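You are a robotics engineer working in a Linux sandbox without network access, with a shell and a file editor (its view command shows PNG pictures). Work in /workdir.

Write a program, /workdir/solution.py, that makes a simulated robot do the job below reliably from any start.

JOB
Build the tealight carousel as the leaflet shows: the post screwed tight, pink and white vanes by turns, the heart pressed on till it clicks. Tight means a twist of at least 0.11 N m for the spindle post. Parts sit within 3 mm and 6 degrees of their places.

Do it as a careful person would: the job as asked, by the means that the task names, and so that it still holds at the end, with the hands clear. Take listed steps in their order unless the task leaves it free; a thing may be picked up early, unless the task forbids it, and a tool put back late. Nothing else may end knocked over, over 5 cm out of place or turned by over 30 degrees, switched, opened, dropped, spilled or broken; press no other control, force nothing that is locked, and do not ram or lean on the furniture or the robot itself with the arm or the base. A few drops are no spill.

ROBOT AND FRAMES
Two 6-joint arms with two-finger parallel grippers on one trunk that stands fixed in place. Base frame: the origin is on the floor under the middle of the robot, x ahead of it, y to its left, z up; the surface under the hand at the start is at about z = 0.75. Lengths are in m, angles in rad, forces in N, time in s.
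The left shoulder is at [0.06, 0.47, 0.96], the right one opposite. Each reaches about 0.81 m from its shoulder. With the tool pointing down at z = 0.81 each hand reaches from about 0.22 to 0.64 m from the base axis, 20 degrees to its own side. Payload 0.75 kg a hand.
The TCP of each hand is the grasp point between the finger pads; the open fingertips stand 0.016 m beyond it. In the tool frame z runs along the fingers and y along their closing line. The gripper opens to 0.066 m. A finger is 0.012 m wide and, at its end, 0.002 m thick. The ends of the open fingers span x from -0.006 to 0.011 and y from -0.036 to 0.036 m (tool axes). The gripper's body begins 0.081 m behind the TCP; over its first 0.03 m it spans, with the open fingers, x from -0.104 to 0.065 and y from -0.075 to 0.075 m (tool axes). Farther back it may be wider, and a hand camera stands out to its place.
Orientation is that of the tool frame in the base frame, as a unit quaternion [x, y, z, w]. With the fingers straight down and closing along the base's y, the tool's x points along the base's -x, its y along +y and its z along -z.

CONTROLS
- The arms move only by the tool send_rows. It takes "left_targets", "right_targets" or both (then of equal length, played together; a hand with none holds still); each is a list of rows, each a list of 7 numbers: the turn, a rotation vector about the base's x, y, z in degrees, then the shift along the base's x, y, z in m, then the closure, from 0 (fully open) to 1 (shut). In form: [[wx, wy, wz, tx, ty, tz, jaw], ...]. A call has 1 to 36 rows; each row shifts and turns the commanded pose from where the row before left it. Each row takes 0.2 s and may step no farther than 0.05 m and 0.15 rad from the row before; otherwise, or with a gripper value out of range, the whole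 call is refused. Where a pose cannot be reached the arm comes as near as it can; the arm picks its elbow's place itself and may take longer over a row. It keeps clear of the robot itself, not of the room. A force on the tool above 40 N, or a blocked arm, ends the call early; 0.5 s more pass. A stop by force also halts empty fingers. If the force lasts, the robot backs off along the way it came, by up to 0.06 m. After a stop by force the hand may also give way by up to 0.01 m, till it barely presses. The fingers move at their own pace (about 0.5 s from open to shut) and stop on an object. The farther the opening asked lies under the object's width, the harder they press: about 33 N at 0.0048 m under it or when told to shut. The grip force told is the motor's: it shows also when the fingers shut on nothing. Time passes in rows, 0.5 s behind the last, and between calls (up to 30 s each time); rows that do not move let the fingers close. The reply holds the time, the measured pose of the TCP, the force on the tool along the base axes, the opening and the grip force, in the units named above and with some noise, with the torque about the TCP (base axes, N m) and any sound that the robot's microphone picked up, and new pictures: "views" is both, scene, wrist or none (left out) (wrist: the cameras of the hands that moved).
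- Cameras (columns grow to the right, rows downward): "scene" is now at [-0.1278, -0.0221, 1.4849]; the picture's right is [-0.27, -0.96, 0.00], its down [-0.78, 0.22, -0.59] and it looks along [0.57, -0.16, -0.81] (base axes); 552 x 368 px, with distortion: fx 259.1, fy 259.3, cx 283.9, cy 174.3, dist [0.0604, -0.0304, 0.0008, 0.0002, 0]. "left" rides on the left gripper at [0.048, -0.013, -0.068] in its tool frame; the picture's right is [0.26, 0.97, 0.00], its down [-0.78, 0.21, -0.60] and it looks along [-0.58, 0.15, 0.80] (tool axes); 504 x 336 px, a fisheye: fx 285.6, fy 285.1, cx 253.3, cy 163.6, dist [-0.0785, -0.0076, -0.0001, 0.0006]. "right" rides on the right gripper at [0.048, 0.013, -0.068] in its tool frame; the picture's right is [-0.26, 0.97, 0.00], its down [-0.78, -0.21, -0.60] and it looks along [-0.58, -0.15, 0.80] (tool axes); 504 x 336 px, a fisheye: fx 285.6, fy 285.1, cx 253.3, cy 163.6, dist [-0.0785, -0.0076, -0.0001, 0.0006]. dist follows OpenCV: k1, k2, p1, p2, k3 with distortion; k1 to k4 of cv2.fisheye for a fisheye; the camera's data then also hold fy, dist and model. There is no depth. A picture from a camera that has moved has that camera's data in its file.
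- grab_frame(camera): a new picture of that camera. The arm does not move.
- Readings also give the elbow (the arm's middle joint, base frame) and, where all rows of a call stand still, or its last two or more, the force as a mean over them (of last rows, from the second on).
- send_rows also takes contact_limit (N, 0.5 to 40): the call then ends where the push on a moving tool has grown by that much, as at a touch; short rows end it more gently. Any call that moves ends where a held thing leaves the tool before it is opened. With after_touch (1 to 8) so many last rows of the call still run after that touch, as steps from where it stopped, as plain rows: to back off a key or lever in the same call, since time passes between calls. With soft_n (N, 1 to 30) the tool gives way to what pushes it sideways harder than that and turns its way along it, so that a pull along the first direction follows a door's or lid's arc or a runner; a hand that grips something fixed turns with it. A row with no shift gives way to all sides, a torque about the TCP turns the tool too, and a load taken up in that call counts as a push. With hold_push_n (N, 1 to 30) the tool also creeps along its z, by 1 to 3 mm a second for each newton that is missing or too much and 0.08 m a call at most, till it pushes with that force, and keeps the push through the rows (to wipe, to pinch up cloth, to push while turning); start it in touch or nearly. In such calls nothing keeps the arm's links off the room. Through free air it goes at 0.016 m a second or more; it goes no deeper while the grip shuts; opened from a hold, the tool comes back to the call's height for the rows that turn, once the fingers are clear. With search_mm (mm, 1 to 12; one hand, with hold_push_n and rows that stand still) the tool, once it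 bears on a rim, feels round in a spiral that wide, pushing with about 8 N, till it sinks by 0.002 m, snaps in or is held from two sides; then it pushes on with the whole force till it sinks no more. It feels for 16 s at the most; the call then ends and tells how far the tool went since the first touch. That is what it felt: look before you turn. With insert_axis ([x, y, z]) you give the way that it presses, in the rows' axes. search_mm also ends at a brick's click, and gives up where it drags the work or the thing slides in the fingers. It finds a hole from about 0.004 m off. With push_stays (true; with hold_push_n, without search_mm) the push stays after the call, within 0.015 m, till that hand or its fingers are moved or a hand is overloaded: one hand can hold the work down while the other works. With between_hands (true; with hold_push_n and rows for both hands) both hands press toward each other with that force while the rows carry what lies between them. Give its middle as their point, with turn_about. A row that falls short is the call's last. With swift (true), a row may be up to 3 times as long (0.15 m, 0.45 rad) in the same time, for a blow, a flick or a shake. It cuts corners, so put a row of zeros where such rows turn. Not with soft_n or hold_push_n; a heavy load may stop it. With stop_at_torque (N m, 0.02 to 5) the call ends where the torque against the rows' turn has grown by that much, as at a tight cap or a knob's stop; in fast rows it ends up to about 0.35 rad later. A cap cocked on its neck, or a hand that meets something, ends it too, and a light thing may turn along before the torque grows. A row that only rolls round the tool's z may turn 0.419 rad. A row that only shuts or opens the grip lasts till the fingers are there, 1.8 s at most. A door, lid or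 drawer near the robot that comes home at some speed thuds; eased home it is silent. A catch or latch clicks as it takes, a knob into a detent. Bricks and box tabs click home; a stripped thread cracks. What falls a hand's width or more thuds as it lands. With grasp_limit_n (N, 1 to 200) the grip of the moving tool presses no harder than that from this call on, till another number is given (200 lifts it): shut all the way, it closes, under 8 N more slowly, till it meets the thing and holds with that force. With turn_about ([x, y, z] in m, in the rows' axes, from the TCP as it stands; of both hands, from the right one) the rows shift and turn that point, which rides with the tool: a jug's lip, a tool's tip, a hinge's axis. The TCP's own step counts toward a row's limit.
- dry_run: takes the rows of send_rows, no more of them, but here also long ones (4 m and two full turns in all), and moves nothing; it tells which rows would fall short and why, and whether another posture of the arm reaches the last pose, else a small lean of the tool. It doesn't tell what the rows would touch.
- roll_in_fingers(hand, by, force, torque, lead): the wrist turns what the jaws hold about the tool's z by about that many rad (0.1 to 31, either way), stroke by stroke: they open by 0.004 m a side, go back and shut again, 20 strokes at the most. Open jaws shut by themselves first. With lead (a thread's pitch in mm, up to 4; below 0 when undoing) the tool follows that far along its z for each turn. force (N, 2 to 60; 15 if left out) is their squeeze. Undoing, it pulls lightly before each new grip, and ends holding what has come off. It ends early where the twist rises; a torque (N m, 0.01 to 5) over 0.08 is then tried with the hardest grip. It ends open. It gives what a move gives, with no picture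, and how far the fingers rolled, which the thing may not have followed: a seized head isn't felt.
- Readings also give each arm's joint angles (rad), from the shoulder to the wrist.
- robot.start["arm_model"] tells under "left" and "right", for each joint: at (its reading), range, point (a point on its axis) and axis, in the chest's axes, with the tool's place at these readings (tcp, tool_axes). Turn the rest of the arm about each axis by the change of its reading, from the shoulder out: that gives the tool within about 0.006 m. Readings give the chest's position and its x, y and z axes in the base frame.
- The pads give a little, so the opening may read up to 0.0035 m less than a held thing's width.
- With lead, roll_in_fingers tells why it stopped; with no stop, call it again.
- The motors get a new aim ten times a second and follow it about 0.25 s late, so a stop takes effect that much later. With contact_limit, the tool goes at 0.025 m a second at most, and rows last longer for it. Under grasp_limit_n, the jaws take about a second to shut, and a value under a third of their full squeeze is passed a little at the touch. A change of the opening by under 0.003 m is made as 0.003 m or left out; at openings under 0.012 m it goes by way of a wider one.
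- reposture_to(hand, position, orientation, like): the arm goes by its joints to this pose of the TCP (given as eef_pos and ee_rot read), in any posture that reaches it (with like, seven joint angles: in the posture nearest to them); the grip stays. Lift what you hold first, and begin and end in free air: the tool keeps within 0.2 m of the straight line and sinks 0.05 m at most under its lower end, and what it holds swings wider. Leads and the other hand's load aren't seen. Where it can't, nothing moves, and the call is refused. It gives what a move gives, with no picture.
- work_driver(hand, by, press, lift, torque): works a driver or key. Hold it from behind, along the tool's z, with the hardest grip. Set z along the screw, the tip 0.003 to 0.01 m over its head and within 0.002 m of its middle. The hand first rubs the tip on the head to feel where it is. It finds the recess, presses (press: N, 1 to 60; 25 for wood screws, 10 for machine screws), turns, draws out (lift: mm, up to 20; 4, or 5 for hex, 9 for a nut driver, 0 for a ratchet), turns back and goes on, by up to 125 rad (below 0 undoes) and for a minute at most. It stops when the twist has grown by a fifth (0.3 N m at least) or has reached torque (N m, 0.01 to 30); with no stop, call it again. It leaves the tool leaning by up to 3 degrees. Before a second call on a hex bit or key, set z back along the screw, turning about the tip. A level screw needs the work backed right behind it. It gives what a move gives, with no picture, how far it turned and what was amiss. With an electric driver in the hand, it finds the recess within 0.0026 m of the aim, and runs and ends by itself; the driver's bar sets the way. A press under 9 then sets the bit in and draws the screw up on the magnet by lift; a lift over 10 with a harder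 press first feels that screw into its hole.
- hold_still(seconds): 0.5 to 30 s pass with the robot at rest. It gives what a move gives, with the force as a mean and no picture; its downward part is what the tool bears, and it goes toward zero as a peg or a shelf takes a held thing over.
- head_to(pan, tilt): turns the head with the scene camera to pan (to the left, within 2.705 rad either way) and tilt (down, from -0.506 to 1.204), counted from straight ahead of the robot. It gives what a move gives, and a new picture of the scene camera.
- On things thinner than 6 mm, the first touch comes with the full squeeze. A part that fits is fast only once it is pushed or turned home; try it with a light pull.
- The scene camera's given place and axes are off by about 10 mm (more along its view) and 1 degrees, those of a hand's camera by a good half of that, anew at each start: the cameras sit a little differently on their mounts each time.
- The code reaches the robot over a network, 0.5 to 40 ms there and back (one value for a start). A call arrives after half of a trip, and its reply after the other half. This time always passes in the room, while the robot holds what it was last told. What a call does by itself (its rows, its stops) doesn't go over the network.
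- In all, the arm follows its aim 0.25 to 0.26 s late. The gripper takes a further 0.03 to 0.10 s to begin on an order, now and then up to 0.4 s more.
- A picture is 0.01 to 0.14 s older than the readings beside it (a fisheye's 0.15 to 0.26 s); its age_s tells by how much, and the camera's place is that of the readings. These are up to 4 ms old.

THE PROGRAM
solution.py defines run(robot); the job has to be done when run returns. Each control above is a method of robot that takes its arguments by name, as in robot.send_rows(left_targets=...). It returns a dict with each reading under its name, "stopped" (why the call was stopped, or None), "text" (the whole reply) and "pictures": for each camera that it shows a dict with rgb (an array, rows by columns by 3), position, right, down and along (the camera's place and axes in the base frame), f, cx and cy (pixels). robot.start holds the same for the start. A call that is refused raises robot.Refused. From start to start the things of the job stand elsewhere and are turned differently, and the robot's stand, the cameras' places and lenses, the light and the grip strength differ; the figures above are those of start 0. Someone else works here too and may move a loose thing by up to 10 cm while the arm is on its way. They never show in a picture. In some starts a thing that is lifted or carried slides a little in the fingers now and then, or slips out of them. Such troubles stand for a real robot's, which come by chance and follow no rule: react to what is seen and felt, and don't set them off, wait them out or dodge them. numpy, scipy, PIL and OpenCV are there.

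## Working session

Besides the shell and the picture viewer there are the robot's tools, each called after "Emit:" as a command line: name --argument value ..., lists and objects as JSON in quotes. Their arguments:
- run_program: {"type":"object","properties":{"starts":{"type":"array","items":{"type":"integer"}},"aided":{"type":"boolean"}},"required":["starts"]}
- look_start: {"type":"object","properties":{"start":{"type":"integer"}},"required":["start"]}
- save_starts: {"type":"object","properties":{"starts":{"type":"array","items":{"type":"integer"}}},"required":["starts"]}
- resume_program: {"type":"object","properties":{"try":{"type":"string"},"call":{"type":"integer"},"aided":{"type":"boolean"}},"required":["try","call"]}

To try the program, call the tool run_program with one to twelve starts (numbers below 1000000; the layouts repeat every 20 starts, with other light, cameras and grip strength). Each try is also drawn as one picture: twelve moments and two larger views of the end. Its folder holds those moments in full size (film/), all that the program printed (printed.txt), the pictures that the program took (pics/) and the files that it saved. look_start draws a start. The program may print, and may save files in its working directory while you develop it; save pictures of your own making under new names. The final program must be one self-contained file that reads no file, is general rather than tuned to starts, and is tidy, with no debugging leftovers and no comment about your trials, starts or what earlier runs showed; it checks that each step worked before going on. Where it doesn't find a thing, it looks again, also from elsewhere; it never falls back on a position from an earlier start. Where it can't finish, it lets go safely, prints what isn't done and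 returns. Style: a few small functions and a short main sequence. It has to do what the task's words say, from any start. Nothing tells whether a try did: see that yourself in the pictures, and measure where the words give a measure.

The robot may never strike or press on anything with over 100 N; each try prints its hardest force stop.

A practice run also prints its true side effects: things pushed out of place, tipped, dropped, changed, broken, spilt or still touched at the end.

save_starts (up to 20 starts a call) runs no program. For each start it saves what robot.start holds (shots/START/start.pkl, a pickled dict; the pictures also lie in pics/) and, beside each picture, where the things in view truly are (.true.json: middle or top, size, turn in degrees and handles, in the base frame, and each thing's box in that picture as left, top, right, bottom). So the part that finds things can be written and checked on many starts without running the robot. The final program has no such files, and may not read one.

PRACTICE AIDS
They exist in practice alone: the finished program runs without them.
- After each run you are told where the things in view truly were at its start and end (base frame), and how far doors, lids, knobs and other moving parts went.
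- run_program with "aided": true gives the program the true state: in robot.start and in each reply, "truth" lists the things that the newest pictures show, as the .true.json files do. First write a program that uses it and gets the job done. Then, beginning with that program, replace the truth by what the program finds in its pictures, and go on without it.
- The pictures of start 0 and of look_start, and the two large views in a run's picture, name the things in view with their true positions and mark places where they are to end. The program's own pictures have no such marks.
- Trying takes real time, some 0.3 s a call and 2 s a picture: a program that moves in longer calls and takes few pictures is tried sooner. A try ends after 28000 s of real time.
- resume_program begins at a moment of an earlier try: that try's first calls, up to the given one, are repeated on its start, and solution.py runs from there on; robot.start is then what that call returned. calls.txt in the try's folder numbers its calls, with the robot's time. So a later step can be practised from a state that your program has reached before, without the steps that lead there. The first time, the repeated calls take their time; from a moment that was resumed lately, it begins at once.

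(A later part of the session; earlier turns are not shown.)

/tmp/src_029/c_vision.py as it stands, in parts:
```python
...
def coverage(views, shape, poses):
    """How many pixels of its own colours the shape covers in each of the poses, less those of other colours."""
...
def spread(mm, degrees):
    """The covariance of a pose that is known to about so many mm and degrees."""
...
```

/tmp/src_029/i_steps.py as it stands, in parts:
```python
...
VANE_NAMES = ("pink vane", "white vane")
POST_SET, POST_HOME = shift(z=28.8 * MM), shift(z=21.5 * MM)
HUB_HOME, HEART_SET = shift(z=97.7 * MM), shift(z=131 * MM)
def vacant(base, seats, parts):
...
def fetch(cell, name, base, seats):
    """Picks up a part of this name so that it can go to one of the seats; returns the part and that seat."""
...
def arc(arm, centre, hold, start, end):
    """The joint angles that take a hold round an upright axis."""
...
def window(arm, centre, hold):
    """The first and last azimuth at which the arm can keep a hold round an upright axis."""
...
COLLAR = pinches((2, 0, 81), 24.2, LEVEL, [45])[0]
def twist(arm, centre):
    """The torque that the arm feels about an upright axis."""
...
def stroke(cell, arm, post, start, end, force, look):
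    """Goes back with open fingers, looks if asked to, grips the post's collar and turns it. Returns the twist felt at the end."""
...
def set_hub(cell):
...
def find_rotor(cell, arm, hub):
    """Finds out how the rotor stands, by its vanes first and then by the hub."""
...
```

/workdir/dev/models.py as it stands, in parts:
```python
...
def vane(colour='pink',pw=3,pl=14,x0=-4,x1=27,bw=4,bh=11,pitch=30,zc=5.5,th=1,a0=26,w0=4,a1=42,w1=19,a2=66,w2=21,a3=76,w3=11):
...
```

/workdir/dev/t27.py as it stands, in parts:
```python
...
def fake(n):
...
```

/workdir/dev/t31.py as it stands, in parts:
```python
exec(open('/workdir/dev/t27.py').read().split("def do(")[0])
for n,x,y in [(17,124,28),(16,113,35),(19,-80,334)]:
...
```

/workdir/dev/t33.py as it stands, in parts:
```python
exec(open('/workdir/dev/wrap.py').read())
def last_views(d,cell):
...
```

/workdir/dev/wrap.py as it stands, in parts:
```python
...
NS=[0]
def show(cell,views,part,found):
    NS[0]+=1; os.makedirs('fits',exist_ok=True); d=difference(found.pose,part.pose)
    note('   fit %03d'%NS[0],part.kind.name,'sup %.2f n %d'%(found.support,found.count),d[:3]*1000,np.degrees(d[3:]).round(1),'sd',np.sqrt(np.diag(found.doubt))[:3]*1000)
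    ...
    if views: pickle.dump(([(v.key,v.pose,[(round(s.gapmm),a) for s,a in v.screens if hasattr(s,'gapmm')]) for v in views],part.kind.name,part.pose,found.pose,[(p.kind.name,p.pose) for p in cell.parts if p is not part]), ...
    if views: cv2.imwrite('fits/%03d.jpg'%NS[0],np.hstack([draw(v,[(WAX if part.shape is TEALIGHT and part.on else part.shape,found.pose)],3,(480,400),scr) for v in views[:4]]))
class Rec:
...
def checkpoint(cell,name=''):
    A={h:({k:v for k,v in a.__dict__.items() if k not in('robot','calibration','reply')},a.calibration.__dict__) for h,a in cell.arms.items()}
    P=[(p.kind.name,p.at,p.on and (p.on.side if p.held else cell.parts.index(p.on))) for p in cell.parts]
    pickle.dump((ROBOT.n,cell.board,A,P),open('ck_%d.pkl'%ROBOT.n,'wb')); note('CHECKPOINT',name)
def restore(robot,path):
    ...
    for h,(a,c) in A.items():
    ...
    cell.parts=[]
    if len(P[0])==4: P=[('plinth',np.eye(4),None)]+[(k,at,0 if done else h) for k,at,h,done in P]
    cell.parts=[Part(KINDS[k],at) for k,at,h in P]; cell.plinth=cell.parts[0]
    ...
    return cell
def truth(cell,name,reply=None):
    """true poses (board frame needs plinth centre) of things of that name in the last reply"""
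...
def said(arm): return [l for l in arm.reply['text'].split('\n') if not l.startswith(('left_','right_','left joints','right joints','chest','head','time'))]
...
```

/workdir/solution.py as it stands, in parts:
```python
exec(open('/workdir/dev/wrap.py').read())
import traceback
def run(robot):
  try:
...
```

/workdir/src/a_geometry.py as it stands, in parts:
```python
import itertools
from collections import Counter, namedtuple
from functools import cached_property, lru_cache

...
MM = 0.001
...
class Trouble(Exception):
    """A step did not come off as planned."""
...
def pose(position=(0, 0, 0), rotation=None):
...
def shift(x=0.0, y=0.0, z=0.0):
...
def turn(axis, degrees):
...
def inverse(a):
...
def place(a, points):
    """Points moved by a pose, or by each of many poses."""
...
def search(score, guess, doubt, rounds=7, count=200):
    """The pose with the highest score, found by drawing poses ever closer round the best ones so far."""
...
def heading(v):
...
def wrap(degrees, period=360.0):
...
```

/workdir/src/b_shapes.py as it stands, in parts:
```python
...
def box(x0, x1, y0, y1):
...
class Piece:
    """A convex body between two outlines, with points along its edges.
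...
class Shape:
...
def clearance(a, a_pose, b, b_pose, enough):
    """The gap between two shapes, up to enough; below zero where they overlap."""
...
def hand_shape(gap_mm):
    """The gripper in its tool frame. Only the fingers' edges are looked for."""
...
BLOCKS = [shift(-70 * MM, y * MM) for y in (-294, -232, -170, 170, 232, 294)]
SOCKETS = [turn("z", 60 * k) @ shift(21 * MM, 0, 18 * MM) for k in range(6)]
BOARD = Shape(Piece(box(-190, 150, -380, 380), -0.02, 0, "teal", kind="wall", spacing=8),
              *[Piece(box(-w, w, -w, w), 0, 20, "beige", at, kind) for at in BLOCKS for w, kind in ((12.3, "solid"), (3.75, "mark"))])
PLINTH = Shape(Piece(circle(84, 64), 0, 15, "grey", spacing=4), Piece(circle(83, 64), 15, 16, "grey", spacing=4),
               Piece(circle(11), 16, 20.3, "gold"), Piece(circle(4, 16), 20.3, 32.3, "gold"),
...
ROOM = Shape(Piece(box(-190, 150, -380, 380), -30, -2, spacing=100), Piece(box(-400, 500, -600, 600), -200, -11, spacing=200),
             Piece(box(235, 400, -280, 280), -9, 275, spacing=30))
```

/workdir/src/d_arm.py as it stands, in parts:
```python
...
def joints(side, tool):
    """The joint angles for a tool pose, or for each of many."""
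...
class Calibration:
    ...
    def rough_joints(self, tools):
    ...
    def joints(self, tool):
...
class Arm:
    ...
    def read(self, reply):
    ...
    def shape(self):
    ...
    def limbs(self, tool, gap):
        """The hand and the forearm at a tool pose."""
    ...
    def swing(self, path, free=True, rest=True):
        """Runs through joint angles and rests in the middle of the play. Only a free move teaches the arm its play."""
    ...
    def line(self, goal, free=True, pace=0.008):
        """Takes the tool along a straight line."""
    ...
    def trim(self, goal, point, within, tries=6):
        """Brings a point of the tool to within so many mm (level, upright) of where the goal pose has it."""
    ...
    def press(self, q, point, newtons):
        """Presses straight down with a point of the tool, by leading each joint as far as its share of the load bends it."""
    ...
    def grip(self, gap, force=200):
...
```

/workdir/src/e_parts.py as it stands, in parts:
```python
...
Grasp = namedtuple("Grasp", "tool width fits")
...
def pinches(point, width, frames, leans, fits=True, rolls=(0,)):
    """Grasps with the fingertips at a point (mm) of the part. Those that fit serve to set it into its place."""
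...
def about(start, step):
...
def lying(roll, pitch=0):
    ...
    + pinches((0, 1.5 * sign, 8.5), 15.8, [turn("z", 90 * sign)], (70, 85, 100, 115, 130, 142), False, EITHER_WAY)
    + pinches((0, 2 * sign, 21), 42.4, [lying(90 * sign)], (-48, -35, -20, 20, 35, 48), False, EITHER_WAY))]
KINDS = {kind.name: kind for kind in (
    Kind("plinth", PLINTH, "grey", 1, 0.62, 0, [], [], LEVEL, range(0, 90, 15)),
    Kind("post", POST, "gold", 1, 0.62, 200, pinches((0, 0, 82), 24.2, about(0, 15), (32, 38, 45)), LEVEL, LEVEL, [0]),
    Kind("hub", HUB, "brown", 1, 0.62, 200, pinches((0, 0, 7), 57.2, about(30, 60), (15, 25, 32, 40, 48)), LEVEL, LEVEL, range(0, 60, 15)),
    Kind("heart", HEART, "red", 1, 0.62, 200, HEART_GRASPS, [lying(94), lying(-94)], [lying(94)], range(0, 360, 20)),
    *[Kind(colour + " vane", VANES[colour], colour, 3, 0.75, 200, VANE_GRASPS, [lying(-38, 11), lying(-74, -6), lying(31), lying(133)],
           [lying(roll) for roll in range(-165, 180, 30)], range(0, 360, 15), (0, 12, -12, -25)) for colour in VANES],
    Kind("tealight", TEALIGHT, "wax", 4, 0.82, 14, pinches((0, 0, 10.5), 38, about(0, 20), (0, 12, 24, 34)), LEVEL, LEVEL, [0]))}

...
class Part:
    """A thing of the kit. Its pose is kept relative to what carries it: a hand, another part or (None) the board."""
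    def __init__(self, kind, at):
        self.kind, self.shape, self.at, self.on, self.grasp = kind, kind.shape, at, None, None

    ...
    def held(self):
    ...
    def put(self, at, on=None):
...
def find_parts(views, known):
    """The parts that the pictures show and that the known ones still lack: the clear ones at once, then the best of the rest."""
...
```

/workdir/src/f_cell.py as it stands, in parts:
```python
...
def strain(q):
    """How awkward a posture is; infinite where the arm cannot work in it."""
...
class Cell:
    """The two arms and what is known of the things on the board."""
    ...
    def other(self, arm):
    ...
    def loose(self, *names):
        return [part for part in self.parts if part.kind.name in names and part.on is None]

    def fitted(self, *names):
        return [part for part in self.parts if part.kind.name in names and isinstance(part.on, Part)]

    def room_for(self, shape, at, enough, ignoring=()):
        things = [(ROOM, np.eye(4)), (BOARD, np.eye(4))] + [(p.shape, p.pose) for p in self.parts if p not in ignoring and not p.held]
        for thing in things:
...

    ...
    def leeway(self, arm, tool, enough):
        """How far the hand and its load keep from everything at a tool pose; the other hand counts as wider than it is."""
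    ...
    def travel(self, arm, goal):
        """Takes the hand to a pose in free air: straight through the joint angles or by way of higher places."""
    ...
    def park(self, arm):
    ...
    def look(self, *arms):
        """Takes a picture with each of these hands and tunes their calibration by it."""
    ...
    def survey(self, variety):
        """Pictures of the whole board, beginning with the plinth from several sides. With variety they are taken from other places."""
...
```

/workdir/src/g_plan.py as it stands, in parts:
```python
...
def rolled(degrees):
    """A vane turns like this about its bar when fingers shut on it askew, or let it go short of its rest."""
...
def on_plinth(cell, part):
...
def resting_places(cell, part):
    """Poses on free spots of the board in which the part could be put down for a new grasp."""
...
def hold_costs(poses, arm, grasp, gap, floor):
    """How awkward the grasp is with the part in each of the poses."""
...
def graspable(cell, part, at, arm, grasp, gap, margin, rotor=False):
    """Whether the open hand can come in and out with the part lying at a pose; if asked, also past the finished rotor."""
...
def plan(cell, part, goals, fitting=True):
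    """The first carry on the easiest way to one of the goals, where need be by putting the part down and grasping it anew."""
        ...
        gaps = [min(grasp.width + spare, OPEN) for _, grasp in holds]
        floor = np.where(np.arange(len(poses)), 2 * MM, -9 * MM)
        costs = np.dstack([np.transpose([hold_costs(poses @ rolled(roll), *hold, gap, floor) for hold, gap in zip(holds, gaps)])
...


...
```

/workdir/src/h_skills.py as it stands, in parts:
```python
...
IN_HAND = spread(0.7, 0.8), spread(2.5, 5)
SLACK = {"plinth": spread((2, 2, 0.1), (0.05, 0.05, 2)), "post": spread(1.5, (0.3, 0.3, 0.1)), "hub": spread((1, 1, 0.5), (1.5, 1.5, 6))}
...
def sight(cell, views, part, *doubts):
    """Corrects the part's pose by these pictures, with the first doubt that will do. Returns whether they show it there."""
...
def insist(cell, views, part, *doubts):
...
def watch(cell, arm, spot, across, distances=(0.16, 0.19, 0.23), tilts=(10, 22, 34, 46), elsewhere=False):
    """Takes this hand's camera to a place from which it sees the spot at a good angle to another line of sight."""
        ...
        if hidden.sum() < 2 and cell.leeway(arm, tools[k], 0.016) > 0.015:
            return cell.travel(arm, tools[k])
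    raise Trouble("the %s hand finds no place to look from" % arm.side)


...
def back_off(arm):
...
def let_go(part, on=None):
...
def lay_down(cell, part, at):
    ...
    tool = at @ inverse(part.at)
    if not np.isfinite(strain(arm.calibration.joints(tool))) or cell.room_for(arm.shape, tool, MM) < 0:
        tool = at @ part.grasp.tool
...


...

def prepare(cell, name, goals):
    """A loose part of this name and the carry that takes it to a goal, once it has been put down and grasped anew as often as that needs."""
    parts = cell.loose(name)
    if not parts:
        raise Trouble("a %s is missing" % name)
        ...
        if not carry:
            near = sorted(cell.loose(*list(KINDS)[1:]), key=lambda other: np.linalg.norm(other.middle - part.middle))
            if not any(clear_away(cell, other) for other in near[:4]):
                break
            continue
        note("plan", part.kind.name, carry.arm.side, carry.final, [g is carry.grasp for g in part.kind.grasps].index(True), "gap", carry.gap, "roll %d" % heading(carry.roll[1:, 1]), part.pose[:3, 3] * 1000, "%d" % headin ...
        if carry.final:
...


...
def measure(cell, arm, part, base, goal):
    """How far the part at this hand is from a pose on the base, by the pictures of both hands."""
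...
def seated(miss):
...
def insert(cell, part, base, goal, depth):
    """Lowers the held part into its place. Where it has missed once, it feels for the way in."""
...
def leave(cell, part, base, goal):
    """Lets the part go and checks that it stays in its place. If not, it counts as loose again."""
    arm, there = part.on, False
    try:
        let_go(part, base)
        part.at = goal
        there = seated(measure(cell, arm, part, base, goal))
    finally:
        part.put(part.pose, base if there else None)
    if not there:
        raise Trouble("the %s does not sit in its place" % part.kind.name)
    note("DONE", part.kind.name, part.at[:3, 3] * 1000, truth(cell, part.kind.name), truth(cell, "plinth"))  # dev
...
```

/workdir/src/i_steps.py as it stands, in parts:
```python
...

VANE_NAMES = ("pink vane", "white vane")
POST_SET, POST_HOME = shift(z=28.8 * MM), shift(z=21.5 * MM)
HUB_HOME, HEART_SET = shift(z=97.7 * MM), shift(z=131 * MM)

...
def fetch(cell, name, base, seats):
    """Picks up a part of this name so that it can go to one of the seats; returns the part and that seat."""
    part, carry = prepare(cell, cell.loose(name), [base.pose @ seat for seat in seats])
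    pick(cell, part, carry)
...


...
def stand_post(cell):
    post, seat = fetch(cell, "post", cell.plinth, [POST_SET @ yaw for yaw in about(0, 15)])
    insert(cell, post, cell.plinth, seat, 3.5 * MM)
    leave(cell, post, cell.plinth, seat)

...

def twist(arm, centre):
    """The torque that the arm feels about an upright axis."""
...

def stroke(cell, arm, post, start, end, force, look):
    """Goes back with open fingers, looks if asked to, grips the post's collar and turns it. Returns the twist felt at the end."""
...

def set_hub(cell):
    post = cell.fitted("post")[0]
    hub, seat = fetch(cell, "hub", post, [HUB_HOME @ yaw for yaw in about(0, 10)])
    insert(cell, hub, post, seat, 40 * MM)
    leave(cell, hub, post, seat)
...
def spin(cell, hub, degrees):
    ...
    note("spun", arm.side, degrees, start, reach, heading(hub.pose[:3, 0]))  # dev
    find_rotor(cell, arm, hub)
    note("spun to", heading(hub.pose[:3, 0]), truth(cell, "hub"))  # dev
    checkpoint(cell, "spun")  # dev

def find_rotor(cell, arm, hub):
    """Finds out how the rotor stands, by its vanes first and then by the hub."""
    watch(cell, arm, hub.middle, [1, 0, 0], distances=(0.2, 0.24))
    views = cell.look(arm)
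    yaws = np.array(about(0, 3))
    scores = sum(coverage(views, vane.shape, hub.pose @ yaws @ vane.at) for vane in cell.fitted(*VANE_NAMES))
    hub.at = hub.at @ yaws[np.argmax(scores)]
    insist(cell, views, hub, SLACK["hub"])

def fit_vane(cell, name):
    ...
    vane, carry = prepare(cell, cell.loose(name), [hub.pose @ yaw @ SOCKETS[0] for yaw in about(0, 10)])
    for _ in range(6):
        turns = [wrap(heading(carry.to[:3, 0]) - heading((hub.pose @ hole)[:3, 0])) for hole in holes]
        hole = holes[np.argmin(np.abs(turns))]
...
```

```bash
cd /workdir; python - <<'E'
def sub(path, old, new):
    s=open(path).read(); assert s.count(old)==1, (path, old, s.count(old)); open(path,'w').write(s.replace(old,new))
sub('src/e_parts.py',"self.kind, self.shape, self.at, self.on, self.grasp = kind, kind.shape, at, None, None","self.kind, self.shape, self.at = kind, kind.shape, at\n        self.on, self.grasp, self.fitted = None, None, False")
sub('src/f_cell.py',"part.kind.name in names and part.on is None]","part.kind.name in names and not part.fitted]")
sub('src/f_cell.py',"part.kind.name in names and isinstance(part.on, Part)]","part.kind.name in names and part.fitted]")
H='src/h_skills.py'
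sub(H,"    parts = cell.loose(name)\n","    parts = [part for part in cell.loose(name) if on_plinth(cell, part)] or cell.loose(name)\n")
sub(H,'''    """Lets the part go and checks that it stays in its place. If not, it counts as loose again."""
    arm, there = part.on, False
    try:
        let_go(part, base)
        part.at = goal
        there = seated(measure(cell, arm, part, base, goal))
    finally:
        part.put(part.pose, base if there else None)
    if not there:
''','''    """Lets the part go and checks that it stays in its place."""
    arm = part.on
    let_go(part, base)
    part.at = goal
    part.fitted = seated(measure(cell, arm, part, base, goal))
    if not part.fitted:
''')
s=open('src/i_steps.py').read()
a=s.index('def stroke('); b=s.index('def set_hub(')
s=s[:s.index('def twist(')]+'''def stroke(cell, arm, post, start, end, force, look=False):
    """Goes back with open fingers, measures the post if asked to, grips its collar and turns it."""
    arm.grip(COLLAR.width + 12 * MM)
    views = cell.look(arm) if look else []
    arm.swing(arc(arm, post.pose[:3, 3], COLLAR.tool, heading(arm.pose[:3, 2]), start))
    if look:
        views += cell.look(arm)
        insist(cell, views, cell.plinth, SLACK["plinth"])
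        insist(cell, views, post, SLACK["post"])
    centre = post.pose[:3, 3]
    arm.trim(pose(centre) @ turn("z", start) @ COLLAR.tool, TIP, (1.2, 2), 2)
    arm.grip(0, force)
    if abs(arm.gap - COLLAR.width) > 3 * MM or arm.reply[arm.side + "_gripper_force"] < 0.7 * force:
        raise Trouble("the fingers do not hold the post")
    note("  stroke", force, arm.reply[arm.side + "_gripper_force"], post.at[:3, 3] * 1000, arm.gap, truth(cell, "post"), truth(cell, "plinth"))  # dev
    arm.swing(arc(arm, centre, COLLAR.tool, start, end), free=False, rest=False)


def screw_post(cell):
    """Runs the post down with a light grip till it sinks no more, then tightens it with a grip that slips at about 0.2 N m."""
    post = cell.fitted("post")[0]
    arm = max(cell.arms.values(), key=lambda arm: np.ptp(window(arm, post.pose[:3, 3], COLLAR.tool)))
    end, start = window(arm, post.pose[:3, 3], COLLAR.tool)
    middle, height = (start + end) / 2, np.inf
    cell.park(cell.other(arm))
    arm.grip(COLLAR.width + 12 * MM)
    tool = pose(post.pose[:3, 3]) @ turn("z", middle) @ COLLAR.tool
    cell.travel(arm, tool @ shift(z=-0.04))
    arm.line(tool)
    for _ in range(10):
        stroke(cell, arm, post, start, end, 7, look=True)
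        if height - 0.5 * MM < post.at[2, 3] < POST_HOME[2, 3] + MM:
            break
        height = post.at[2, 3]
        for _ in range(int(380 / (start - end))):
            stroke(cell, arm, post, start, end, 7)
    else:
        raise Trouble("the post does not screw down")
    for _ in range(2):
        stroke(cell, arm, post, middle + 20, middle - 20, 18)
    back_off(arm)
    note("SCREWED", truth(cell, "post"), truth(cell, "plinth"))  # dev
    checkpoint(cell, "screwed")  # dev


'''+s[b:]
s=s.replace('VANE_NAMES = ("pink vane", "white vane")\n','')
s=s.replace("HUB_HOME, HEART_SET = shift(z=97.7 * MM), shift(z=131 * MM)","HUB_HOME, HEART_SET = shift(z=97.7 * MM), shift(z=34 * MM)")
s=s.replace("prepare(cell, cell.loose(name), ","prepare(cell, name, ")
s=s.replace("insert(cell, post, cell.plinth, seat, 3.5 * MM)","insert(cell, post, cell.plinth, seat, 4.5 * MM)")
s=s.replace("insert(cell, hub, post, seat, 40 * MM)","insert(cell, hub, post, seat, 39.5 * MM)")
s=s.replace('''    watch(cell, arm, hub.middle, [1, 0, 0], distances=(0.2, 0.24))
    views = cell.look(arm)
    yaws = np.array(about(0, 3))
''','''    yaws = np.array([turn("z", yaw) for yaw in sorted(range(-51, 52, 3), key=abs)])
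''')
s=s.replace("def find_rotor(cell, arm, hub):","def find_rotor(cell, views, hub):")
s=s.replace("    find_rotor(cell, arm, hub)\n","    watch(cell, arm, hub.middle, [1, 0, 0], distances=(0.2, 0.24))\n    find_rotor(cell, cell.look(arm), hub)\n")
s=s.replace('''    scores = sum(coverage(views, vane.shape, hub.pose @ yaws @ vane.at) for vane in cell.fitted(*VANE_NAMES))
    hub.at = hub.at @ yaws[np.argmax(scores)]
''','''    scores = sum(coverage(views, part.shape, hub.pose @ yaws @ part.at) for part in cell.parts if part.on is hub)
    hub.at = hub.at @ yaws[np.argmax(scores)]
''')
s=s.replace('''    for _ in range(6):
        turns =''','''    if vane.on:
        holes = [min(holes, key=lambda hole: np.linalg.norm((hole - vane.at)[:3, 3]))]
    for _ in range(6):
        turns =''')
s+='''

def heart_seats(cell, centre):
    return [pose(centre) @ pose(rotation=cell.plinth.pose[:3, :3]) @ HEART_SET @ yaw for yaw in about(90, 180)]


def press_heart(cell):
    hub = cell.fitted("hub")[0]
    heart, seat = fetch(cell, "heart", hub, inverse(hub.pose) @ heart_seats(cell, hub.pose[:3, 3]))
    insert(cell, heart, hub, seat, 5.5 * MM)
    checkpoint(cell, "heart set")  # dev
    arm, q = heart.on, heart.on.q
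    for newtons in (2, 5, 9, 13, 17, 21, 25, 29):
        arm.press(q, heart.at[:3, 3], newtons)
        note("  press", newtons, (inverse(hub.pose) @ heart.pose)[:3, 3] * 1000, arm.reply[arm.side + "_mean force"], said(arm), [k for k in arm.reply if "left" not in k and "right" not in k])  # dev
        if "click" in arm.reply["text"]:
            break
        q = arm.q
    measure(cell, arm, heart, hub, seat)
    note("  heart", truth(cell, "heart"), truth(cell, "hub"), truth(cell, "post"), truth(cell, "plinth"))  # dev
    arm.swing([arm.q], free=False)
    let_go(heart, hub)
    measure(cell, arm, heart, hub, seat)
    note("  heart", truth(cell, "heart"), truth(cell, "hub"), truth(cell, "post"), truth(cell, "plinth"))  # dev


def make_room(cell):
    """Moves aside the vanes and the heart where the growing carousel would keep the hands from them."""
    centre = cell.plinth.pose @ POST_HOME @ HUB_HOME
    for part in cell.loose(*LAST_PARTS):
        goals = heart_seats(cell, centre[:3, 3]) if part.kind.name == "heart" else [centre @ yaw @ SOCKETS[0] for yaw in about(0, 10)]
        if not plan(cell, part, goals):
            clear_away(cell, part)
'''
open('src/i_steps.py','w').write(s)
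E
cat > src/j_main.py <<'E'


# ---------------------------------------------------------------- starting afresh after trouble

def put_aside(cell, part):
    """Puts the held part on the board as it is held."""
    arm, grasp = part.on, part.grasp
    poses = np.array([at @ rolled(roll) for roll in part.kind.rolls for at in resting_places(cell, part)])
    gap = min(grasp.width + 11 * MM, OPEN)
    costs = hold_costs(poses, arm, grasp, gap, np.full(len(poses), 2 * MM)) + np.arange(len(poses)) / len(poses)
    for k in np.argsort(costs)[:np.isfinite(costs).sum()]:
        if graspable(cell, part, poses[k], arm, grasp, gap, 3 * MM, rotor=True):
            return lay_down(cell, part, poses[k])
    raise Trouble("there is no room to put the %s down" % part.kind.name)


def free_hands(cell):
    """Puts down what a hand still holds and takes the hands into free air."""
    for part in [part for part in cell.parts if part.held]:
        arm = part.on
        arm.grip(0, part.kind.force)
        if arm.gap < 0.3 * part.grasp.width:
            cell.parts.remove(part)
        else:
            arm.line(shift(z=0.05) @ arm.pose, free=False)
            sight(cell, cell.look(arm), part, *IN_HAND, spread(5, 15))
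            put_aside(cell, part)
    for arm in cell.arms.values():
        if cell.leeway(arm, arm.pose, 0.013) < 0.012:
            back_off(arm)


def find_plinth(cell, views):
    plinth = cell.plinth
    if not sight(cell, views, plinth, SLACK["plinth"]):
        rough = search(lambda poses: coverage(views, PLINTH, poses), plinth.pose, spread((50, 50, 0.1), 0.01), 6, 120)
        fits = [fit(views, PLINTH, rough @ turn("z", yaw), spread((6, 6, 0.1), (0.05, 0.05, 8)), (16, 12, 8, 5, 3, 2)) for yaw in range(-45, 45, 15)]
        plinth.put(max(fits, key=lambda found: found.support).pose)
        insist(cell, views, plinth, SLACK["plinth"])


def take_stock(cell):
    """Finds out anew where everything is. What is not found is looked for again from other places."""
    first, views = not cell.parts, []
    for round_ in range(3):
        fresh = cell.survey(variety=round_ > 0 or not first)
        views += fresh
        if round_ == 0:
            cell.parts = cell.parts or [cell.plinth]
            find_plinth(cell, views)
            for hub in cell.fitted("hub"):
                find_rotor(cell, views, hub)
            cell.parts = [cell.plinth] + [part for part in cell.parts[1:] if part.fitted or on_plinth(cell, part) and sight(cell, views, part, spread(3, 6))]
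        for view in fresh:
            view.screens += [(part.shape, part.pose) for part in cell.parts if part.fitted]
        cell.parts += find_parts(views, cell.parts)
        note("stock", round_, len(cell.parts), [(p.kind.name, np.round(p.middle[:2] * 1000).tolist(), round(p.found[1].support, 2)) for p in cell.parts if not p.fitted and hasattr(p, "found")])  # dev
        if len(cell.parts) == sum(kind.count for kind in KINDS.values()):
            break
    checkpoint(cell, "stock")  # dev


# ---------------------------------------------------------------- the main sequence

STEPS = ([("a tealight in its ring", seat_tealight)] * 4
         + [("room round the plinth", make_room), ("the post on its stud", stand_post), ("the post screwed tight", screw_post),
            ("room round the post", make_room), ("the hub on the spindle", set_hub)]
         + [("a " + name + " in the hub", partial(fit_vane, name=name)) for name in VANE_NAMES for _ in range(3)]
         + [("the heart pressed on", press_heart)])


def build(cell, steps):
    """Works through the steps. After any trouble it frees the hands, looks at everything anew and takes the step again."""
    for _ in range(16):
        try:
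            free_hands(cell)
            take_stock(cell)
            while steps:
                note("STEP", steps[0][0])  # dev
                steps[0][1](cell)
                steps.pop(0)
            return
        except (Trouble, cell.robot.Refused) as trouble:
            print("Starting over with %s: %s" % (steps[0][0], trouble))
            note("TROUBLE", trouble, traceback.format_exc().replace("\n", " | ")[-900:])  # dev
            checkpoint(cell, "trouble")  # dev
            cell.mishaps[cell.last_hold] += 1


def withdraw(cell):
    """Lets go of everything and takes the hands clear."""
    for action in (free_hands, *[lambda cell, arm=arm: (arm.grip(OPEN), cell.park(arm)) for arm in cell.arms.values()]):
        try:
            action(cell)
        except (Trouble, cell.robot.Refused) as trouble:
            print("While withdrawing:", trouble)


def run(robot):
    cell, steps = Cell(robot), list(STEPS)
    build(cell, steps)
    withdraw(cell)
    print("Not done: " + "; ".join(name for name, _ in steps) if steps else "The carousel is built.")
E
sed -i 's/from functools import cached_property, lru_cache/from functools import cached_property, lru_cache, partial/' src/a_geometry.py
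python - <<'E'
s=open('/workdir/dev/wrap.py').read()
s=s.replace("def show(cell,views,part,found):","import traceback\ndef show(cell,views,part,found,shape):")
s=s.replace("(WAX if part.shape is TEALIGHT and part.on else part.shape,found.pose)","(shape,found.pose)")
s=s.replace("for v in views[:4]]","for v in sorted(views,key=lambda v:np.linalg.norm(v.pose[:3,3]-part.middle)*(len(views)>4))[:4]]")
s=s.replace("""    P=[(p.kind.name,p.at,p.on and (p.on.side if p.held else cell.parts.index(p.on))) for p in cell.parts]
""","""    P=[(p.kind.name,p.at,p.on and (p.on.side if p.held else cell.parts.index(p.on)),p.fitted,p.grasp) for p in cell.parts]
    P=[x[:4]+(x[4] and tuple(x[4]),) for x in P]
""")
a=s.index("    if len(P[0])==4"); b=s.index("    return cell")
s=s[:a]+"""    cell.parts=[Part(KINDS[x[0]],x[1]) for x in P]; cell.plinth=cell.parts[0]; cell.mishaps,cell.last_hold=Counter(),None
    for p,(k,at,h,f,g) in zip(cell.parts,P): p.on=cell.parts[h] if isinstance(h,int) else cell.arms.get(h); p.fitted=f; p.grasp=g and Grasp(*g)
"""+s[b:]
open('/workdir/dev/wrap.py','w').write(s)
E
cat > dev/t38.py <<'E'
"""offline: whole plan incl. make_room on the detected layouts"""
exec(open('/workdir/dev/t27.py').read().split("def do(")[0])
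OUT=[]
def note(*a): pass
def pick(cell,part,carry):
    st=max(strain(carry.arm.calibration.rough_joints(np.array([part.pose@carry.roll@carry.grasp.tool,carry.to@carry.grasp.tool]))))
    OUT.append(carry.arm.side[0].upper()+'t'*int(carry.gap<carry.grasp.width+.008 and carry.gap<OPEN)+'!'*int(st>2))
def lay_down(cell,p,at):
    OUT.append('>'); p.put(max([at@rolled(-r) for r in p.kind.rolls],key=lambda a:max(a[2,:3]@r[2,:3] for r in p.kind.rests)))
_ca=clear_away
def clear_away(cell,p):
    OUT.append('[%s@%d,%d:'%(p.kind.name[0],*p.middle[:2]*1000)); r=_ca(cell,p); OUT.append(']'); return r
def do(cell,name,goals,final=None):
    OUT.append(' '+name[0])
    try: p,c=prepare(cell,name,goals); pick(cell,p,c); p.put(final if final is not None else c.to)
    except Trouble: OUT.append('FAIL'); p=cell.loose(name)[0]; p.put(goals[0])
    p.fitted=True
for n in map(int,sys.argv[1:]):
    cell=fake(n); t0=time.time(); OUT.clear(); cell.mishaps=Counter()
    cell.plinth=Part(KINDS['plinth'],np.eye(4)); cell.parts=[cell.plinth]+cell.parts
    for k in range(4): do(cell,'tealight',[r@y for r in vacant(cell.plinth,RINGS,cell.fitted('tealight')) for y in about(0,20)])
    OUT.append(' '); make_room(cell); do(cell,'post',[POST_SET@y for y in about(0,15)],POST_HOME); OUT.append(' '); make_room(cell)
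    H=POST_HOME@HUB_HOME; do(cell,'hub',[H@y for y in about(0,10)],H)
    for k,name in zip((0,2,4,1,3,5),sorted(VANE_NAMES*3)): do(cell,name,[H@y@SOCKETS[0] for y in about(0,10)],H@SOCKETS[k])
    do(cell,'heart',heart_seats(cell,H[:3,3]))
    print(n,''.join(OUT),'%.0fs'%(time.time()-t0),flush=True)
E
export OMP_NUM_THREADS=1; (python dev/t38.py 0 1 2 3 4 5 6 7 8 9 > /tmp/a.txt 2>&1 &  python dev/t38.py 10 11 12 13 14 15 16 17 18 19 > /tmp/b.txt 2>&1; wait); cat /tmp/a.txt /tmp/b.txt
```

```text
Still running in the background as job /tmp/bash_jobs.1000/6b60c779a2b2 (pid 5953).
```

```bash
cat /tmp/a.txt /tmp/b.txt
```

```text
0  tR tR tR tR  pL  hR pR>R>R pL>R pR>R wR>R wL>L wL>L hRt>Rt 198s
1  tL tR tL tR  pL  hR>L pR pL>L pRt>R wL>L wR>R wL>L hRt>Rt>Lt 111s
2  tL tR tL tL  pL  hR pL pR>R pR>R wL>L>L wL>L wR hRt 94s
3  tL tR tR tL  pL  hR pR>R>R pL>L pR>R wL>L wL>L wR>R hRt>Rt 115s
10  tL tL tL tL  pL  hR pL>L pRt! pR>R wLt wL>L wR>R hRt>Lt 242s
11  tR tR tR tR  pL  hR pL>R pR>R pR>R wL>L wR wL>L>L hR 24s
12  tL tR tR tR  pL  hR pL>R pRt pR wR>R wL>L wL>L hRt 106s
13  tR tR tR tL [w@-47,144:Rt!>] pL  hR pR>R pR>R pL>L wR>R wL>L wR>R hRt 71s
14  tL tR tR tR  pL  hR pR>R>R pR pL>L wL>L wL>L wR>R hR 11s
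15  tL tR tL tL  pL  hR>L pR>R pL pRt>R wL>L wL>L wR>R hRt>Lt 101s
```

```bash
cd /workdir; kill -- -$(cat /tmp/bash_jobs.1000/6b60c779a2b2/pid); python - <<'E'
def sub(path, old, new):
    s=open(path).read(); assert s.count(old)==1, (path, old, s.count(old)); open(path,'w').write(s.replace(old,new))
sub('src/b_shapes.py','''BOARD = Shape(Piece(box(-190, 150, -380, 380), -0.02, 0, "teal", kind="wall", spacing=8),
              *[Piece(box(-w, w, -w, w), 0, 20, "beige", at, kind) for at in BLOCKS for w, kind in ((12.3, "solid"), (3.75, "mark"))])
''','''STANDS = [Piece(box(-w, w, -w, w), 0, 20, "beige", at, kind) for at in BLOCKS for w, kind in ((12.3, "solid"), (3.75, "mark"))]
BOARD = Shape(Piece(box(-190, 150, -380, 380), -0.02, 0, "teal", kind="wall", spacing=8), *STANDS)
''')
sub('src/b_shapes.py','''             Piece(box(235, 400, -280, 280), -9, 275, spacing=30))''','''             Piece(box(235, 400, -280, 280), -9, 275, spacing=30))
FIXTURES = Shape(*ROOM.pieces, *STANDS)''')
sub('src/f_cell.py','things = [(ROOM, np.eye(4)), (BOARD, np.eye(4))] + [','things = [(FIXTURES, np.eye(4))] + [')
sub('src/h_skills.py','cell.room_for(arm.shape, tool, MM) < 0','cell.room_for(arm.shape, tool, 3 * MM) < 2 * MM')
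sub('src/g_plan.py','np.where(np.arange(len(poses)), 2 * MM, -9 * MM)','np.where(np.arange(len(poses)), 2.2 * MM, -9 * MM)')
E
export OMP_NUM_THREADS=1; (timeout 500 python dev/t38.py 0 1 2 3 4 5 6 7 8 9 > /tmp/a.txt 2>&1 &  timeout 500 python dev/t38.py 10 11 12 13 14 15 16 17 18 19 > /tmp/b.txt 2>&1; wait); cat /tmp/a.txt /tmp/b.txt
```

```text
0  tR tR tR tR  pL  hR pR>R>R pL>R pR>R wR>R wL>R wL>R hR>R 13s
1  tL tR tL tR [h@126,-316:] pL [h@126,-316:] hR pR pL>L pRt>R wL>L wR>R wL>L h[h@126,-316:]FAIL 10s
2  tL tR tL tL  pL  hR pL pR>R pR>R wL>L>L wL>L wR hR 7s
3  tL tR tR tL  pL  hR pR>R>R pL>L pR>R wL>L wL>L wR>R hR>R 11s
4  tL tL tL tL  pL  hR pR>R pL pR>R wL>L wL>L wR! hL 7s
5  tL tL tL tL [w@-53,145:L>] pL  hR pR>L pL pR>R wL>L wR>R wL>L hR! 9s
6  tL tL tL tR [h@134,75:][p@-19,-139:R>] pL  hR pL>L pR>R pR>R wR>R wL>L wL hLt>L 9s
7  tL tR tL tR  pL  hR pL>R pR pRt wL>L>L wR>R wL hR 10s
8  tR tR tR tR [h@22,-122:R>] pL  hR pL>L pRt pR>R wR>R wL>R wL>R hR>R 13s
9  tL tL tL tL  pL  hR>L pL>L pR pRt>R wL>L wL>L wR>R hR!>L 11s
10  tL tL tL tL  pL  hR pL>L pRt! pR>R wLt wL>L wR>R hR>L 14s
11  tR tR tR tR  pL  hR pL>R pR>R pR>R wL>L wR wL>L>L hR 10s
12  tL tR tR tR  pL  hR pL>R pRt pR wR>R wL>L wL>L hR 11s
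13  tR tR tR tL [w@-47,144:Rt!>] pL  hR pR>R pR>R pL>L wR>R wL>L wR>R hR 10s
14  tL tR tR tR  pL  hR pR>R>R pR pL>L wL>L wL>L wR>R hR 9s
15  tL tR tL tL  pL  hR pR>R pL pRt>R wL>L wL>L wR>R hR>L 9s
16  tL tL tL tL [h@113,35:Lt>] pL  hR pL>L pR>L pRt>R wL>L wL>L wR>R hL>L 13s
17  tL tL tL tL [h@124,28:] pL [h@124,28:] hR pL>L pR>R pRt>R wL wL wR! h[h@124,28:]FAIL 9s
18  tR tL tL tR [h@25,-111:R>] pL  hR pL pR pRt wL>L wR>R wL hR>R 8s
19  tL tL tL tR [w@-80,334:] pL [w@-80,334:] hR pL>L pR>L>L pRt>R wL>L wR>R w[w@-80,334:][h@-174,-179:R>][w@-80,334:][h@-9,-240:R>][w@-80,334:][h@-130,-320:R>][w@-80,334:][h@-9,-240:R>][w@-80,334:][h@-130,-320:R>][w@-80,334:][h@-9,-240:R>][w@-80,334:][h@-130,-320:R>][w@-80,334:][h@-9,-240:R>]FAIL hR>L 42s
```

```bash
cd /workdir; cat > dev/t39.py <<'E'
exec(open('/workdir/dev/t27.py').read().split("def do(")[0])
for n,name,xy in ((1,'heart',(126,-316)),(17,'heart',(124,28)),(19,'white vane',(-80,334)),(6,'heart',(134,75))):
    cell=fake(n); cell.mishaps=Counter(); cell.plinth=Part(KINDS['plinth'],np.eye(4)); cell.parts=[cell.plinth]+[p for p in cell.parts if p.kind.name!='tealight']
    p=min([p for p in cell.parts if p.kind.name==name],key=lambda p:np.linalg.norm(p.middle[:2]*1000-xy))
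    print(n,name,'pose',p.pose[:3,3]*1000,'x',p.pose[:3,0],'z',p.pose[:3,2],'shoulders',[a.shoulder*1000 for a in cell.arms.values()])
    print('  near',[(q.kind.name,(q.middle*1000).round()) for q in cell.parts if q is not p and np.linalg.norm(q.middle-p.middle)<.16])
    for arm in cell.arms.values():
        for k,g in enumerate(p.kind.grasps):
          for r in p.kind.rolls:
            gap=min(g.width+.007,OPEN); at=p.pose@rolled(r); c=hold_costs(at[None],arm,g,gap,np.array([-.009]))[0]
            if np.isfinite(c):
                tool=at@g.tool; low=place(tool,hand_shape(round(gap/MM)).corners)[:,2].min()
                cl={}
                for nm,sh,a in [('fix',FIXTURES,np.eye(4)),('rotor',CAROUSEL,np.eye(4))]+[(q.kind.name,q.shape,q.pose) for q in cell.parts if q is not p]:
                    d=min(clearance(*limb,sh,a,.005) for back in (0,.012,.03,.05) for limb in arm.limbs(tool@shift(z=-back),gap))
                    if d<.0045: cl[nm]=round(d*1000,1)
                print('   ',arm.side,k,r,'w',round(g.width*1000),'cost %.1f low %.1f'%(c,low*1000),cl)
E
python dev/t39.py
```

```text
1 heart pose [ 113.505 -299.608    9.634] x [ 0.805  0.594 -0.012] z [ 0.591 -0.802 -0.086] shoulders [array([-474.667,  442.   ,  201.   ]), array([-474.667, -498.   ,  201.   ])]
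  near [('pink vane', array([ -12., -324.,    8.]))]
    right 54 0 w 42 cost 1.2 low 2.0 {'fix': np.float64(4.0)}
    right 55 0 w 42 cost 1.4 low 1.9 {'fix': np.float64(4.0)}
    right 56 0 w 42 cost 0.1 low 0.8 {'fix': np.float64(2.9)}
    right 57 0 w 42 cost 0.5 low 0.8 {'fix': np.float64(2.9)}
    right 58 0 w 42 cost 1.2 low -0.0 {'fix': np.float64(2.1)}
    right 59 0 w 42 cost 1.3 low -5.7 {'fix': np.float64(2.0)}
17 heart pose [105.069  20.147   8.788] x [-0.393  0.919  0.015] z [ 0.916  0.393 -0.083] shoulders [array([-454.462,  368.23 ,  201.   ]), array([-429.855, -571.448,  201.   ])]
  near [('plinth', array([ 0.,  0., 16.])), ('post', array([ 89., 151.,  70.]))]
    left 48 0 w 42 cost 0.6 low -5.9 {'fix': np.float64(-3.7), 'rotor': np.float64(-4.8), 'plinth': np.float64(3.1), 'post': np.float64(-32.0)}
    left 49 0 w 42 cost 0.5 low -0.7 {'fix': np.float64(1.4), 'rotor': np.float64(-9.9), 'plinth': np.float64(4.3), 'post': np.float64(-32.0)}
    left 50 0 w 42 cost 1.3 low 0.1 {'fix': np.float64(2.2), 'rotor': np.float64(-15.9), 'post': np.float64(-22.9)}
    left 51 0 w 42 cost 1.4 low 0.1 {'fix': np.float64(2.2), 'rotor': np.float64(-17.6), 'post': np.float64(-13.3)}
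19 white vane pose [-45.475 342.425  13.71 ] x [-0.971 -0.239 -0.001] z [-0.046  0.19  -0.981] shoulders [array([-426.667,  435.333,  201.   ]), array([-426.667, -504.667,  201.   ])]
  near [('pink vane', array([-34., 233.,  22.]))]
    left 22 0 w 10 cost 0.4 low 2.5 {'fix': np.float64(3.5)}
    left 22 12 w 10 cost 1.2 low 4.3 {}
    left 22 -12 w 10 cost 0.4 low 0.6 {'fix': np.float64(-1.1)}
    left 22 -25 w 10 cost 0.4 low -1.0 {'fix': np.float64(-6.0), 'pink vane': np.float64(-5.0)}
    left 23 0 w 10 cost 0.1 low 2.5 {}
    left 23 12 w 10 cost 0.7 low 4.3 {}
    left 23 -12 w 10 cost 0.2 low 0.6 {'fix': np.float64(-0.2)}
    left 23 -25 w 10 cost 0.2 low -1.0 {'fix': np.float64(-6.0), 'pink vane': np.float64(-5.0)}
    left 24 0 w 10 cost 0.5 low 3.7 {}
    left 24 12 w 10 cost 0.8 low 5.6 {}
    left 24 -12 w 10 cost 0.4 low 1.8 {'fix': np.float64(1.7)}
    left 24 -25 w 10 cost 0.4 low -0.0 {'fix': np.float64(-5.0), 'pink vane': np.float64(-1.0)}
    left 25 0 w 10 cost 0.0 low 3.7 {}
    left 25 12 w 10 cost 0.0 low 5.6 {}
    left 25 -12 w 10 cost 0.0 low 1.8 {'fix': np.float64(2.2)}
    left 25 -25 w 10 cost 0.1 low -0.0 {'fix': np.float64(-4.4), 'pink vane': np.float64(-1.0)}
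    left 26 0 w 10 cost 0.7 low 2.5 {}
    left 26 12 w 10 cost 1.0 low 4.3 {}
    left 26 -12 w 10 cost 0.5 low 0.7 {'fix': np.float64(2.8)}
    left 26 -25 w 10 cost 0.5 low -1.0 {'fix': np.float64(-3.1), 'pink vane': np.float64(-5.9)}
    left 27 0 w 10 cost 0.0 low 2.5 {}
    left 27 12 w 10 cost 0.0 low 4.3 {}
    left 27 -12 w 10 cost 0.0 low 0.6 {'fix': np.float64(2.8)}
    left 27 -25 w 10 cost 0.0 low -1.0 {'fix': np.float64(0.5), 'pink vane': np.float64(-5.9)}
    left 55 -25 w 13 cost 1.4 low -8.0 {'fix': np.float64(-1.5)}
    left 56 -25 w 13 cost 1.1 low -2.8 {'fix': np.float64(-0.8)}
    left 57 -25 w 13 cost 0.8 low -2.8 {'fix': np.float64(-0.8)}
    left 58 -25 w 13 cost 0.9 low -7.9 {'fix': np.float64(-1.5)}
6 heart pose [120.933  92.034   9.068] x [ 0.781  0.624 -0.021] z [ 0.621 -0.78  -0.081] shoulders [array([-431.333,  442.667,  201.   ]), array([-431.333, -497.333,  201.   ])]
  near [('plinth', array([ 0.,  0., 16.])), ('post', array([ 90., 151.,  69.]))]
    left 42 0 w 16 cost 2.8 low 4.9 {'rotor': np.float64(-16.8), 'post': np.float64(-13.7)}
    left 43 0 w 16 cost 2.7 low 4.9 {'rotor': np.float64(-15.2), 'post': np.float64(-22.5)}
    left 44 0 w 16 cost 0.1 low 3.8 {'rotor': np.float64(-9.1), 'post': np.float64(-28.9)}
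    left 45 0 w 16 cost 0.6 low 3.7 {'rotor': np.float64(-6.3), 'post': np.float64(-28.9)}
    left 46 0 w 16 cost 1.5 low 3.0 {'rotor': np.float64(3.8), 'post': np.float64(-31.4)}
    left 47 0 w 16 cost 1.7 low -3.3 {'fix': np.float64(-1.2), 'post': np.float64(-29.3)}
```

```bash
cd /workdir; python - <<'E'
def sub(path, old, new):
    s=open(path).read(); assert s.count(old)==1, (path, old, s.count(old)); open(path,'w').write(s.replace(old,new))
sub('src/e_parts.py',"pinches((0, 2 * sign, 21), 42.4, [lying(90 * sign)],","pinches((0, 1.5 * sign, 21), 42.4, [lying(94 * sign)],")
sub('src/g_plan.py','np.where(np.arange(len(poses)), 2.2 * MM, -9 * MM)','np.where(np.arange(len(poses)), margin - 1.8 * MM, -9 * MM)')
H='src/h_skills.py'
sub(H,'''    if not np.isfinite(strain(arm.calibration.joints(tool))) or cell.room_for(arm.shape, tool, 3 * MM) < 2 * MM:
        tool = at @ part.grasp.tool
''','''    if not np.isfinite(strain(arm.calibration.joints(tool))):
        tool = at @ part.grasp.tool
    tool[2, 3] -= min(place(tool, hand_shape(round(arm.gap / MM) + 10).corners)[:, 2].min(), 0)
''')
s=open(H).read()
a=s.index('def clear_away('); b=s.index('def prepare(')
s=s[:a]+'''def way_out(cell, part):
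    """The carry that takes a part towards a free spot well off the plinth."""
    spots = [at for at in resting_places(cell, part) if abs(place(at, part.shape.middle)[1] - cell.plinth.middle[1]) > 0.19
             and np.linalg.norm(place(at, part.shape.middle) - part.middle) > 0.1]
    return plan(cell, part, spots, fitting=False)


def free_up(cell, part):
    """Moves the part aside or, where no hand gets at it, the neighbour that is in the way. Returns whether it could."""
    for other in sorted(cell.loose(*list(KINDS)[1:]), key=lambda other: np.linalg.norm(other.middle - part.middle))[:4]:
        thinned = copy.copy(cell)
        thinned.parts = [p for p in cell.parts if p is part or p is not other]
        if way_out(thinned, part) and (carry := way_out(cell, other)):
            note("clear away", other.kind.name, carry.arm.side, other.pose[:3, 3] * 1000, carry.to[:3, 3] * 1000)  # dev
            pick(cell, other, carry)
            lay_down(cell, other, carry.to)
            return True
    return False


'''+s[b:]
s=s.replace('''            near = sorted(cell.loose(*list(KINDS)[1:]), key=lambda other: np.linalg.norm(other.middle - part.middle))
            if not any(clear_away(cell, other) for other in near[:4]):
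                break
            continue
''','''            if free_up(cell, part):
                continue
            break
''')
open(H,'w').write(s)
sub('src/a_geometry.py','import itertools\n','import copy\nimport itertools\n')
sub('src/i_steps.py','''        if not plan(cell, part, goals):
            clear_away(cell, part)
''','''        for _ in range(3):
            if plan(cell, part, goals) or not free_up(cell, part):
                break
''')
sub('src/j_main.py','''            ("room round the post", make_room), ("the hub''','''            ("the hub''')
s=open('dev/t38.py').read()
a=s.index('_ca='); b=s.index('def do(cell,name')
s=s[:a]+'''_ca=free_up
def free_up(cell,p):
    OUT.append('[%s@%d,%d:'%(p.kind.name[0],*p.middle[:2]*1000)); r=_ca(cell,p); OUT.append(']'); return r
def note(*a):
    if a[0]=='clear away': OUT.append(a[1][:2])
'''+s[b:]
s=s.replace("POST_HOME); OUT.append(' '); make_room(cell)","POST_HOME)")
open('dev/t38.py','w').write(s)
E
export OMP_NUM_THREADS=1; (timeout 500 python dev/t38.py 0 1 2 3 4 5 6 7 8 9 > /tmp/a.txt 2>&1 &  timeout 500 python dev/t38.py 10 11 12 13 14 15 16 17 18 19 > /tmp/b.txt 2>&1; wait); cat /tmp/a.txt /tmp/b.txt
```

```text
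0  tR tR tR tR  pL hR pR>R>R pL>R pR>R wR>R wL>R wL>R hR>R 13s
1  tL tR tL tR  pL hR pR pL>L pRt>R wL>L wR>R wL>L hR>L>L 8s
2  tL tR tL tL  pL hR pL pR>R pR>R wL>L>L wL>L wR hR 8s
3  tL tR tR tL  pL hR pR>R>R pL>L pR>R wL>L wL>L wR>R hR>R 11s
4  tL tL tL tL  pL hR pR>R pL pR>R wL>L wL>L wR! hL 6s
5  tL tL tL tL [w@-53,145:whL>] pL hR pR>L pL pR>R wL>L wR>R wL>L hR! 13s
6  tL tL tL tR [h@134,75:][p@-19,-139:piR>] pL hR pL>L pR>R pR>R wR>R wL>L wL hLt>L 12s
7  tL tR tL tR  pL hR pL>R pR pRt wL>L>L wR>R wL hR 10s
8  tR tR tR tR [h@22,-122:heR>] pL hR pL>L pRt pR>R wR>R wL>R wL>R hR>R 11s
9  tL tL tL tL  pL hR>L pL>L pR pRt>R wL>L wL>L wR>R hR>L 11s
10  tL tL tL tL  pL hR pL>L pRt! pR>R wLt wL>L wR>R hR>L 9s
11  tR tR tR tR  pL hR pL>R pR>R pR>R wL>L wR wL>L>L hR 8s
12  tL tR tR tR  pL hR pL>R pRt pR wR>R wL>L wL>L hR 12s
13  tR tR tR tL [w@-47,144:whRt!>] pL hR pR>R pR>R pL>L wR>R wL>L wR>R hR 13s
14  tL tR tR tR  pL hR pR>R>R pR pL>L wL>L wL>L wR>R hR 8s
15  tL tR tL tL  pL hR pR>R pL pRt>R wL>L wL>L wR>R hR>L 9s
16  tL tL tL tL [h@113,35:heLt>] pL hR pL>L pR>L pRt>R wL>L wL>L wR>R hL>L 14s
17  tL tL tL tL [h@124,28:poL>][h@124,28:heL>] pL hR pL>L pR>R pRt>R wL wL wR! hR>L 10s
18  tR tL tL tR [h@25,-111:heR>] pL hR pL pR pRt wL>L wR>R wL hR>R 10s
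19  tL tL tL tR  pL hR pL>L pR>L>L pRt>R wL>L wLt>L>L wR>R hR 18s
```

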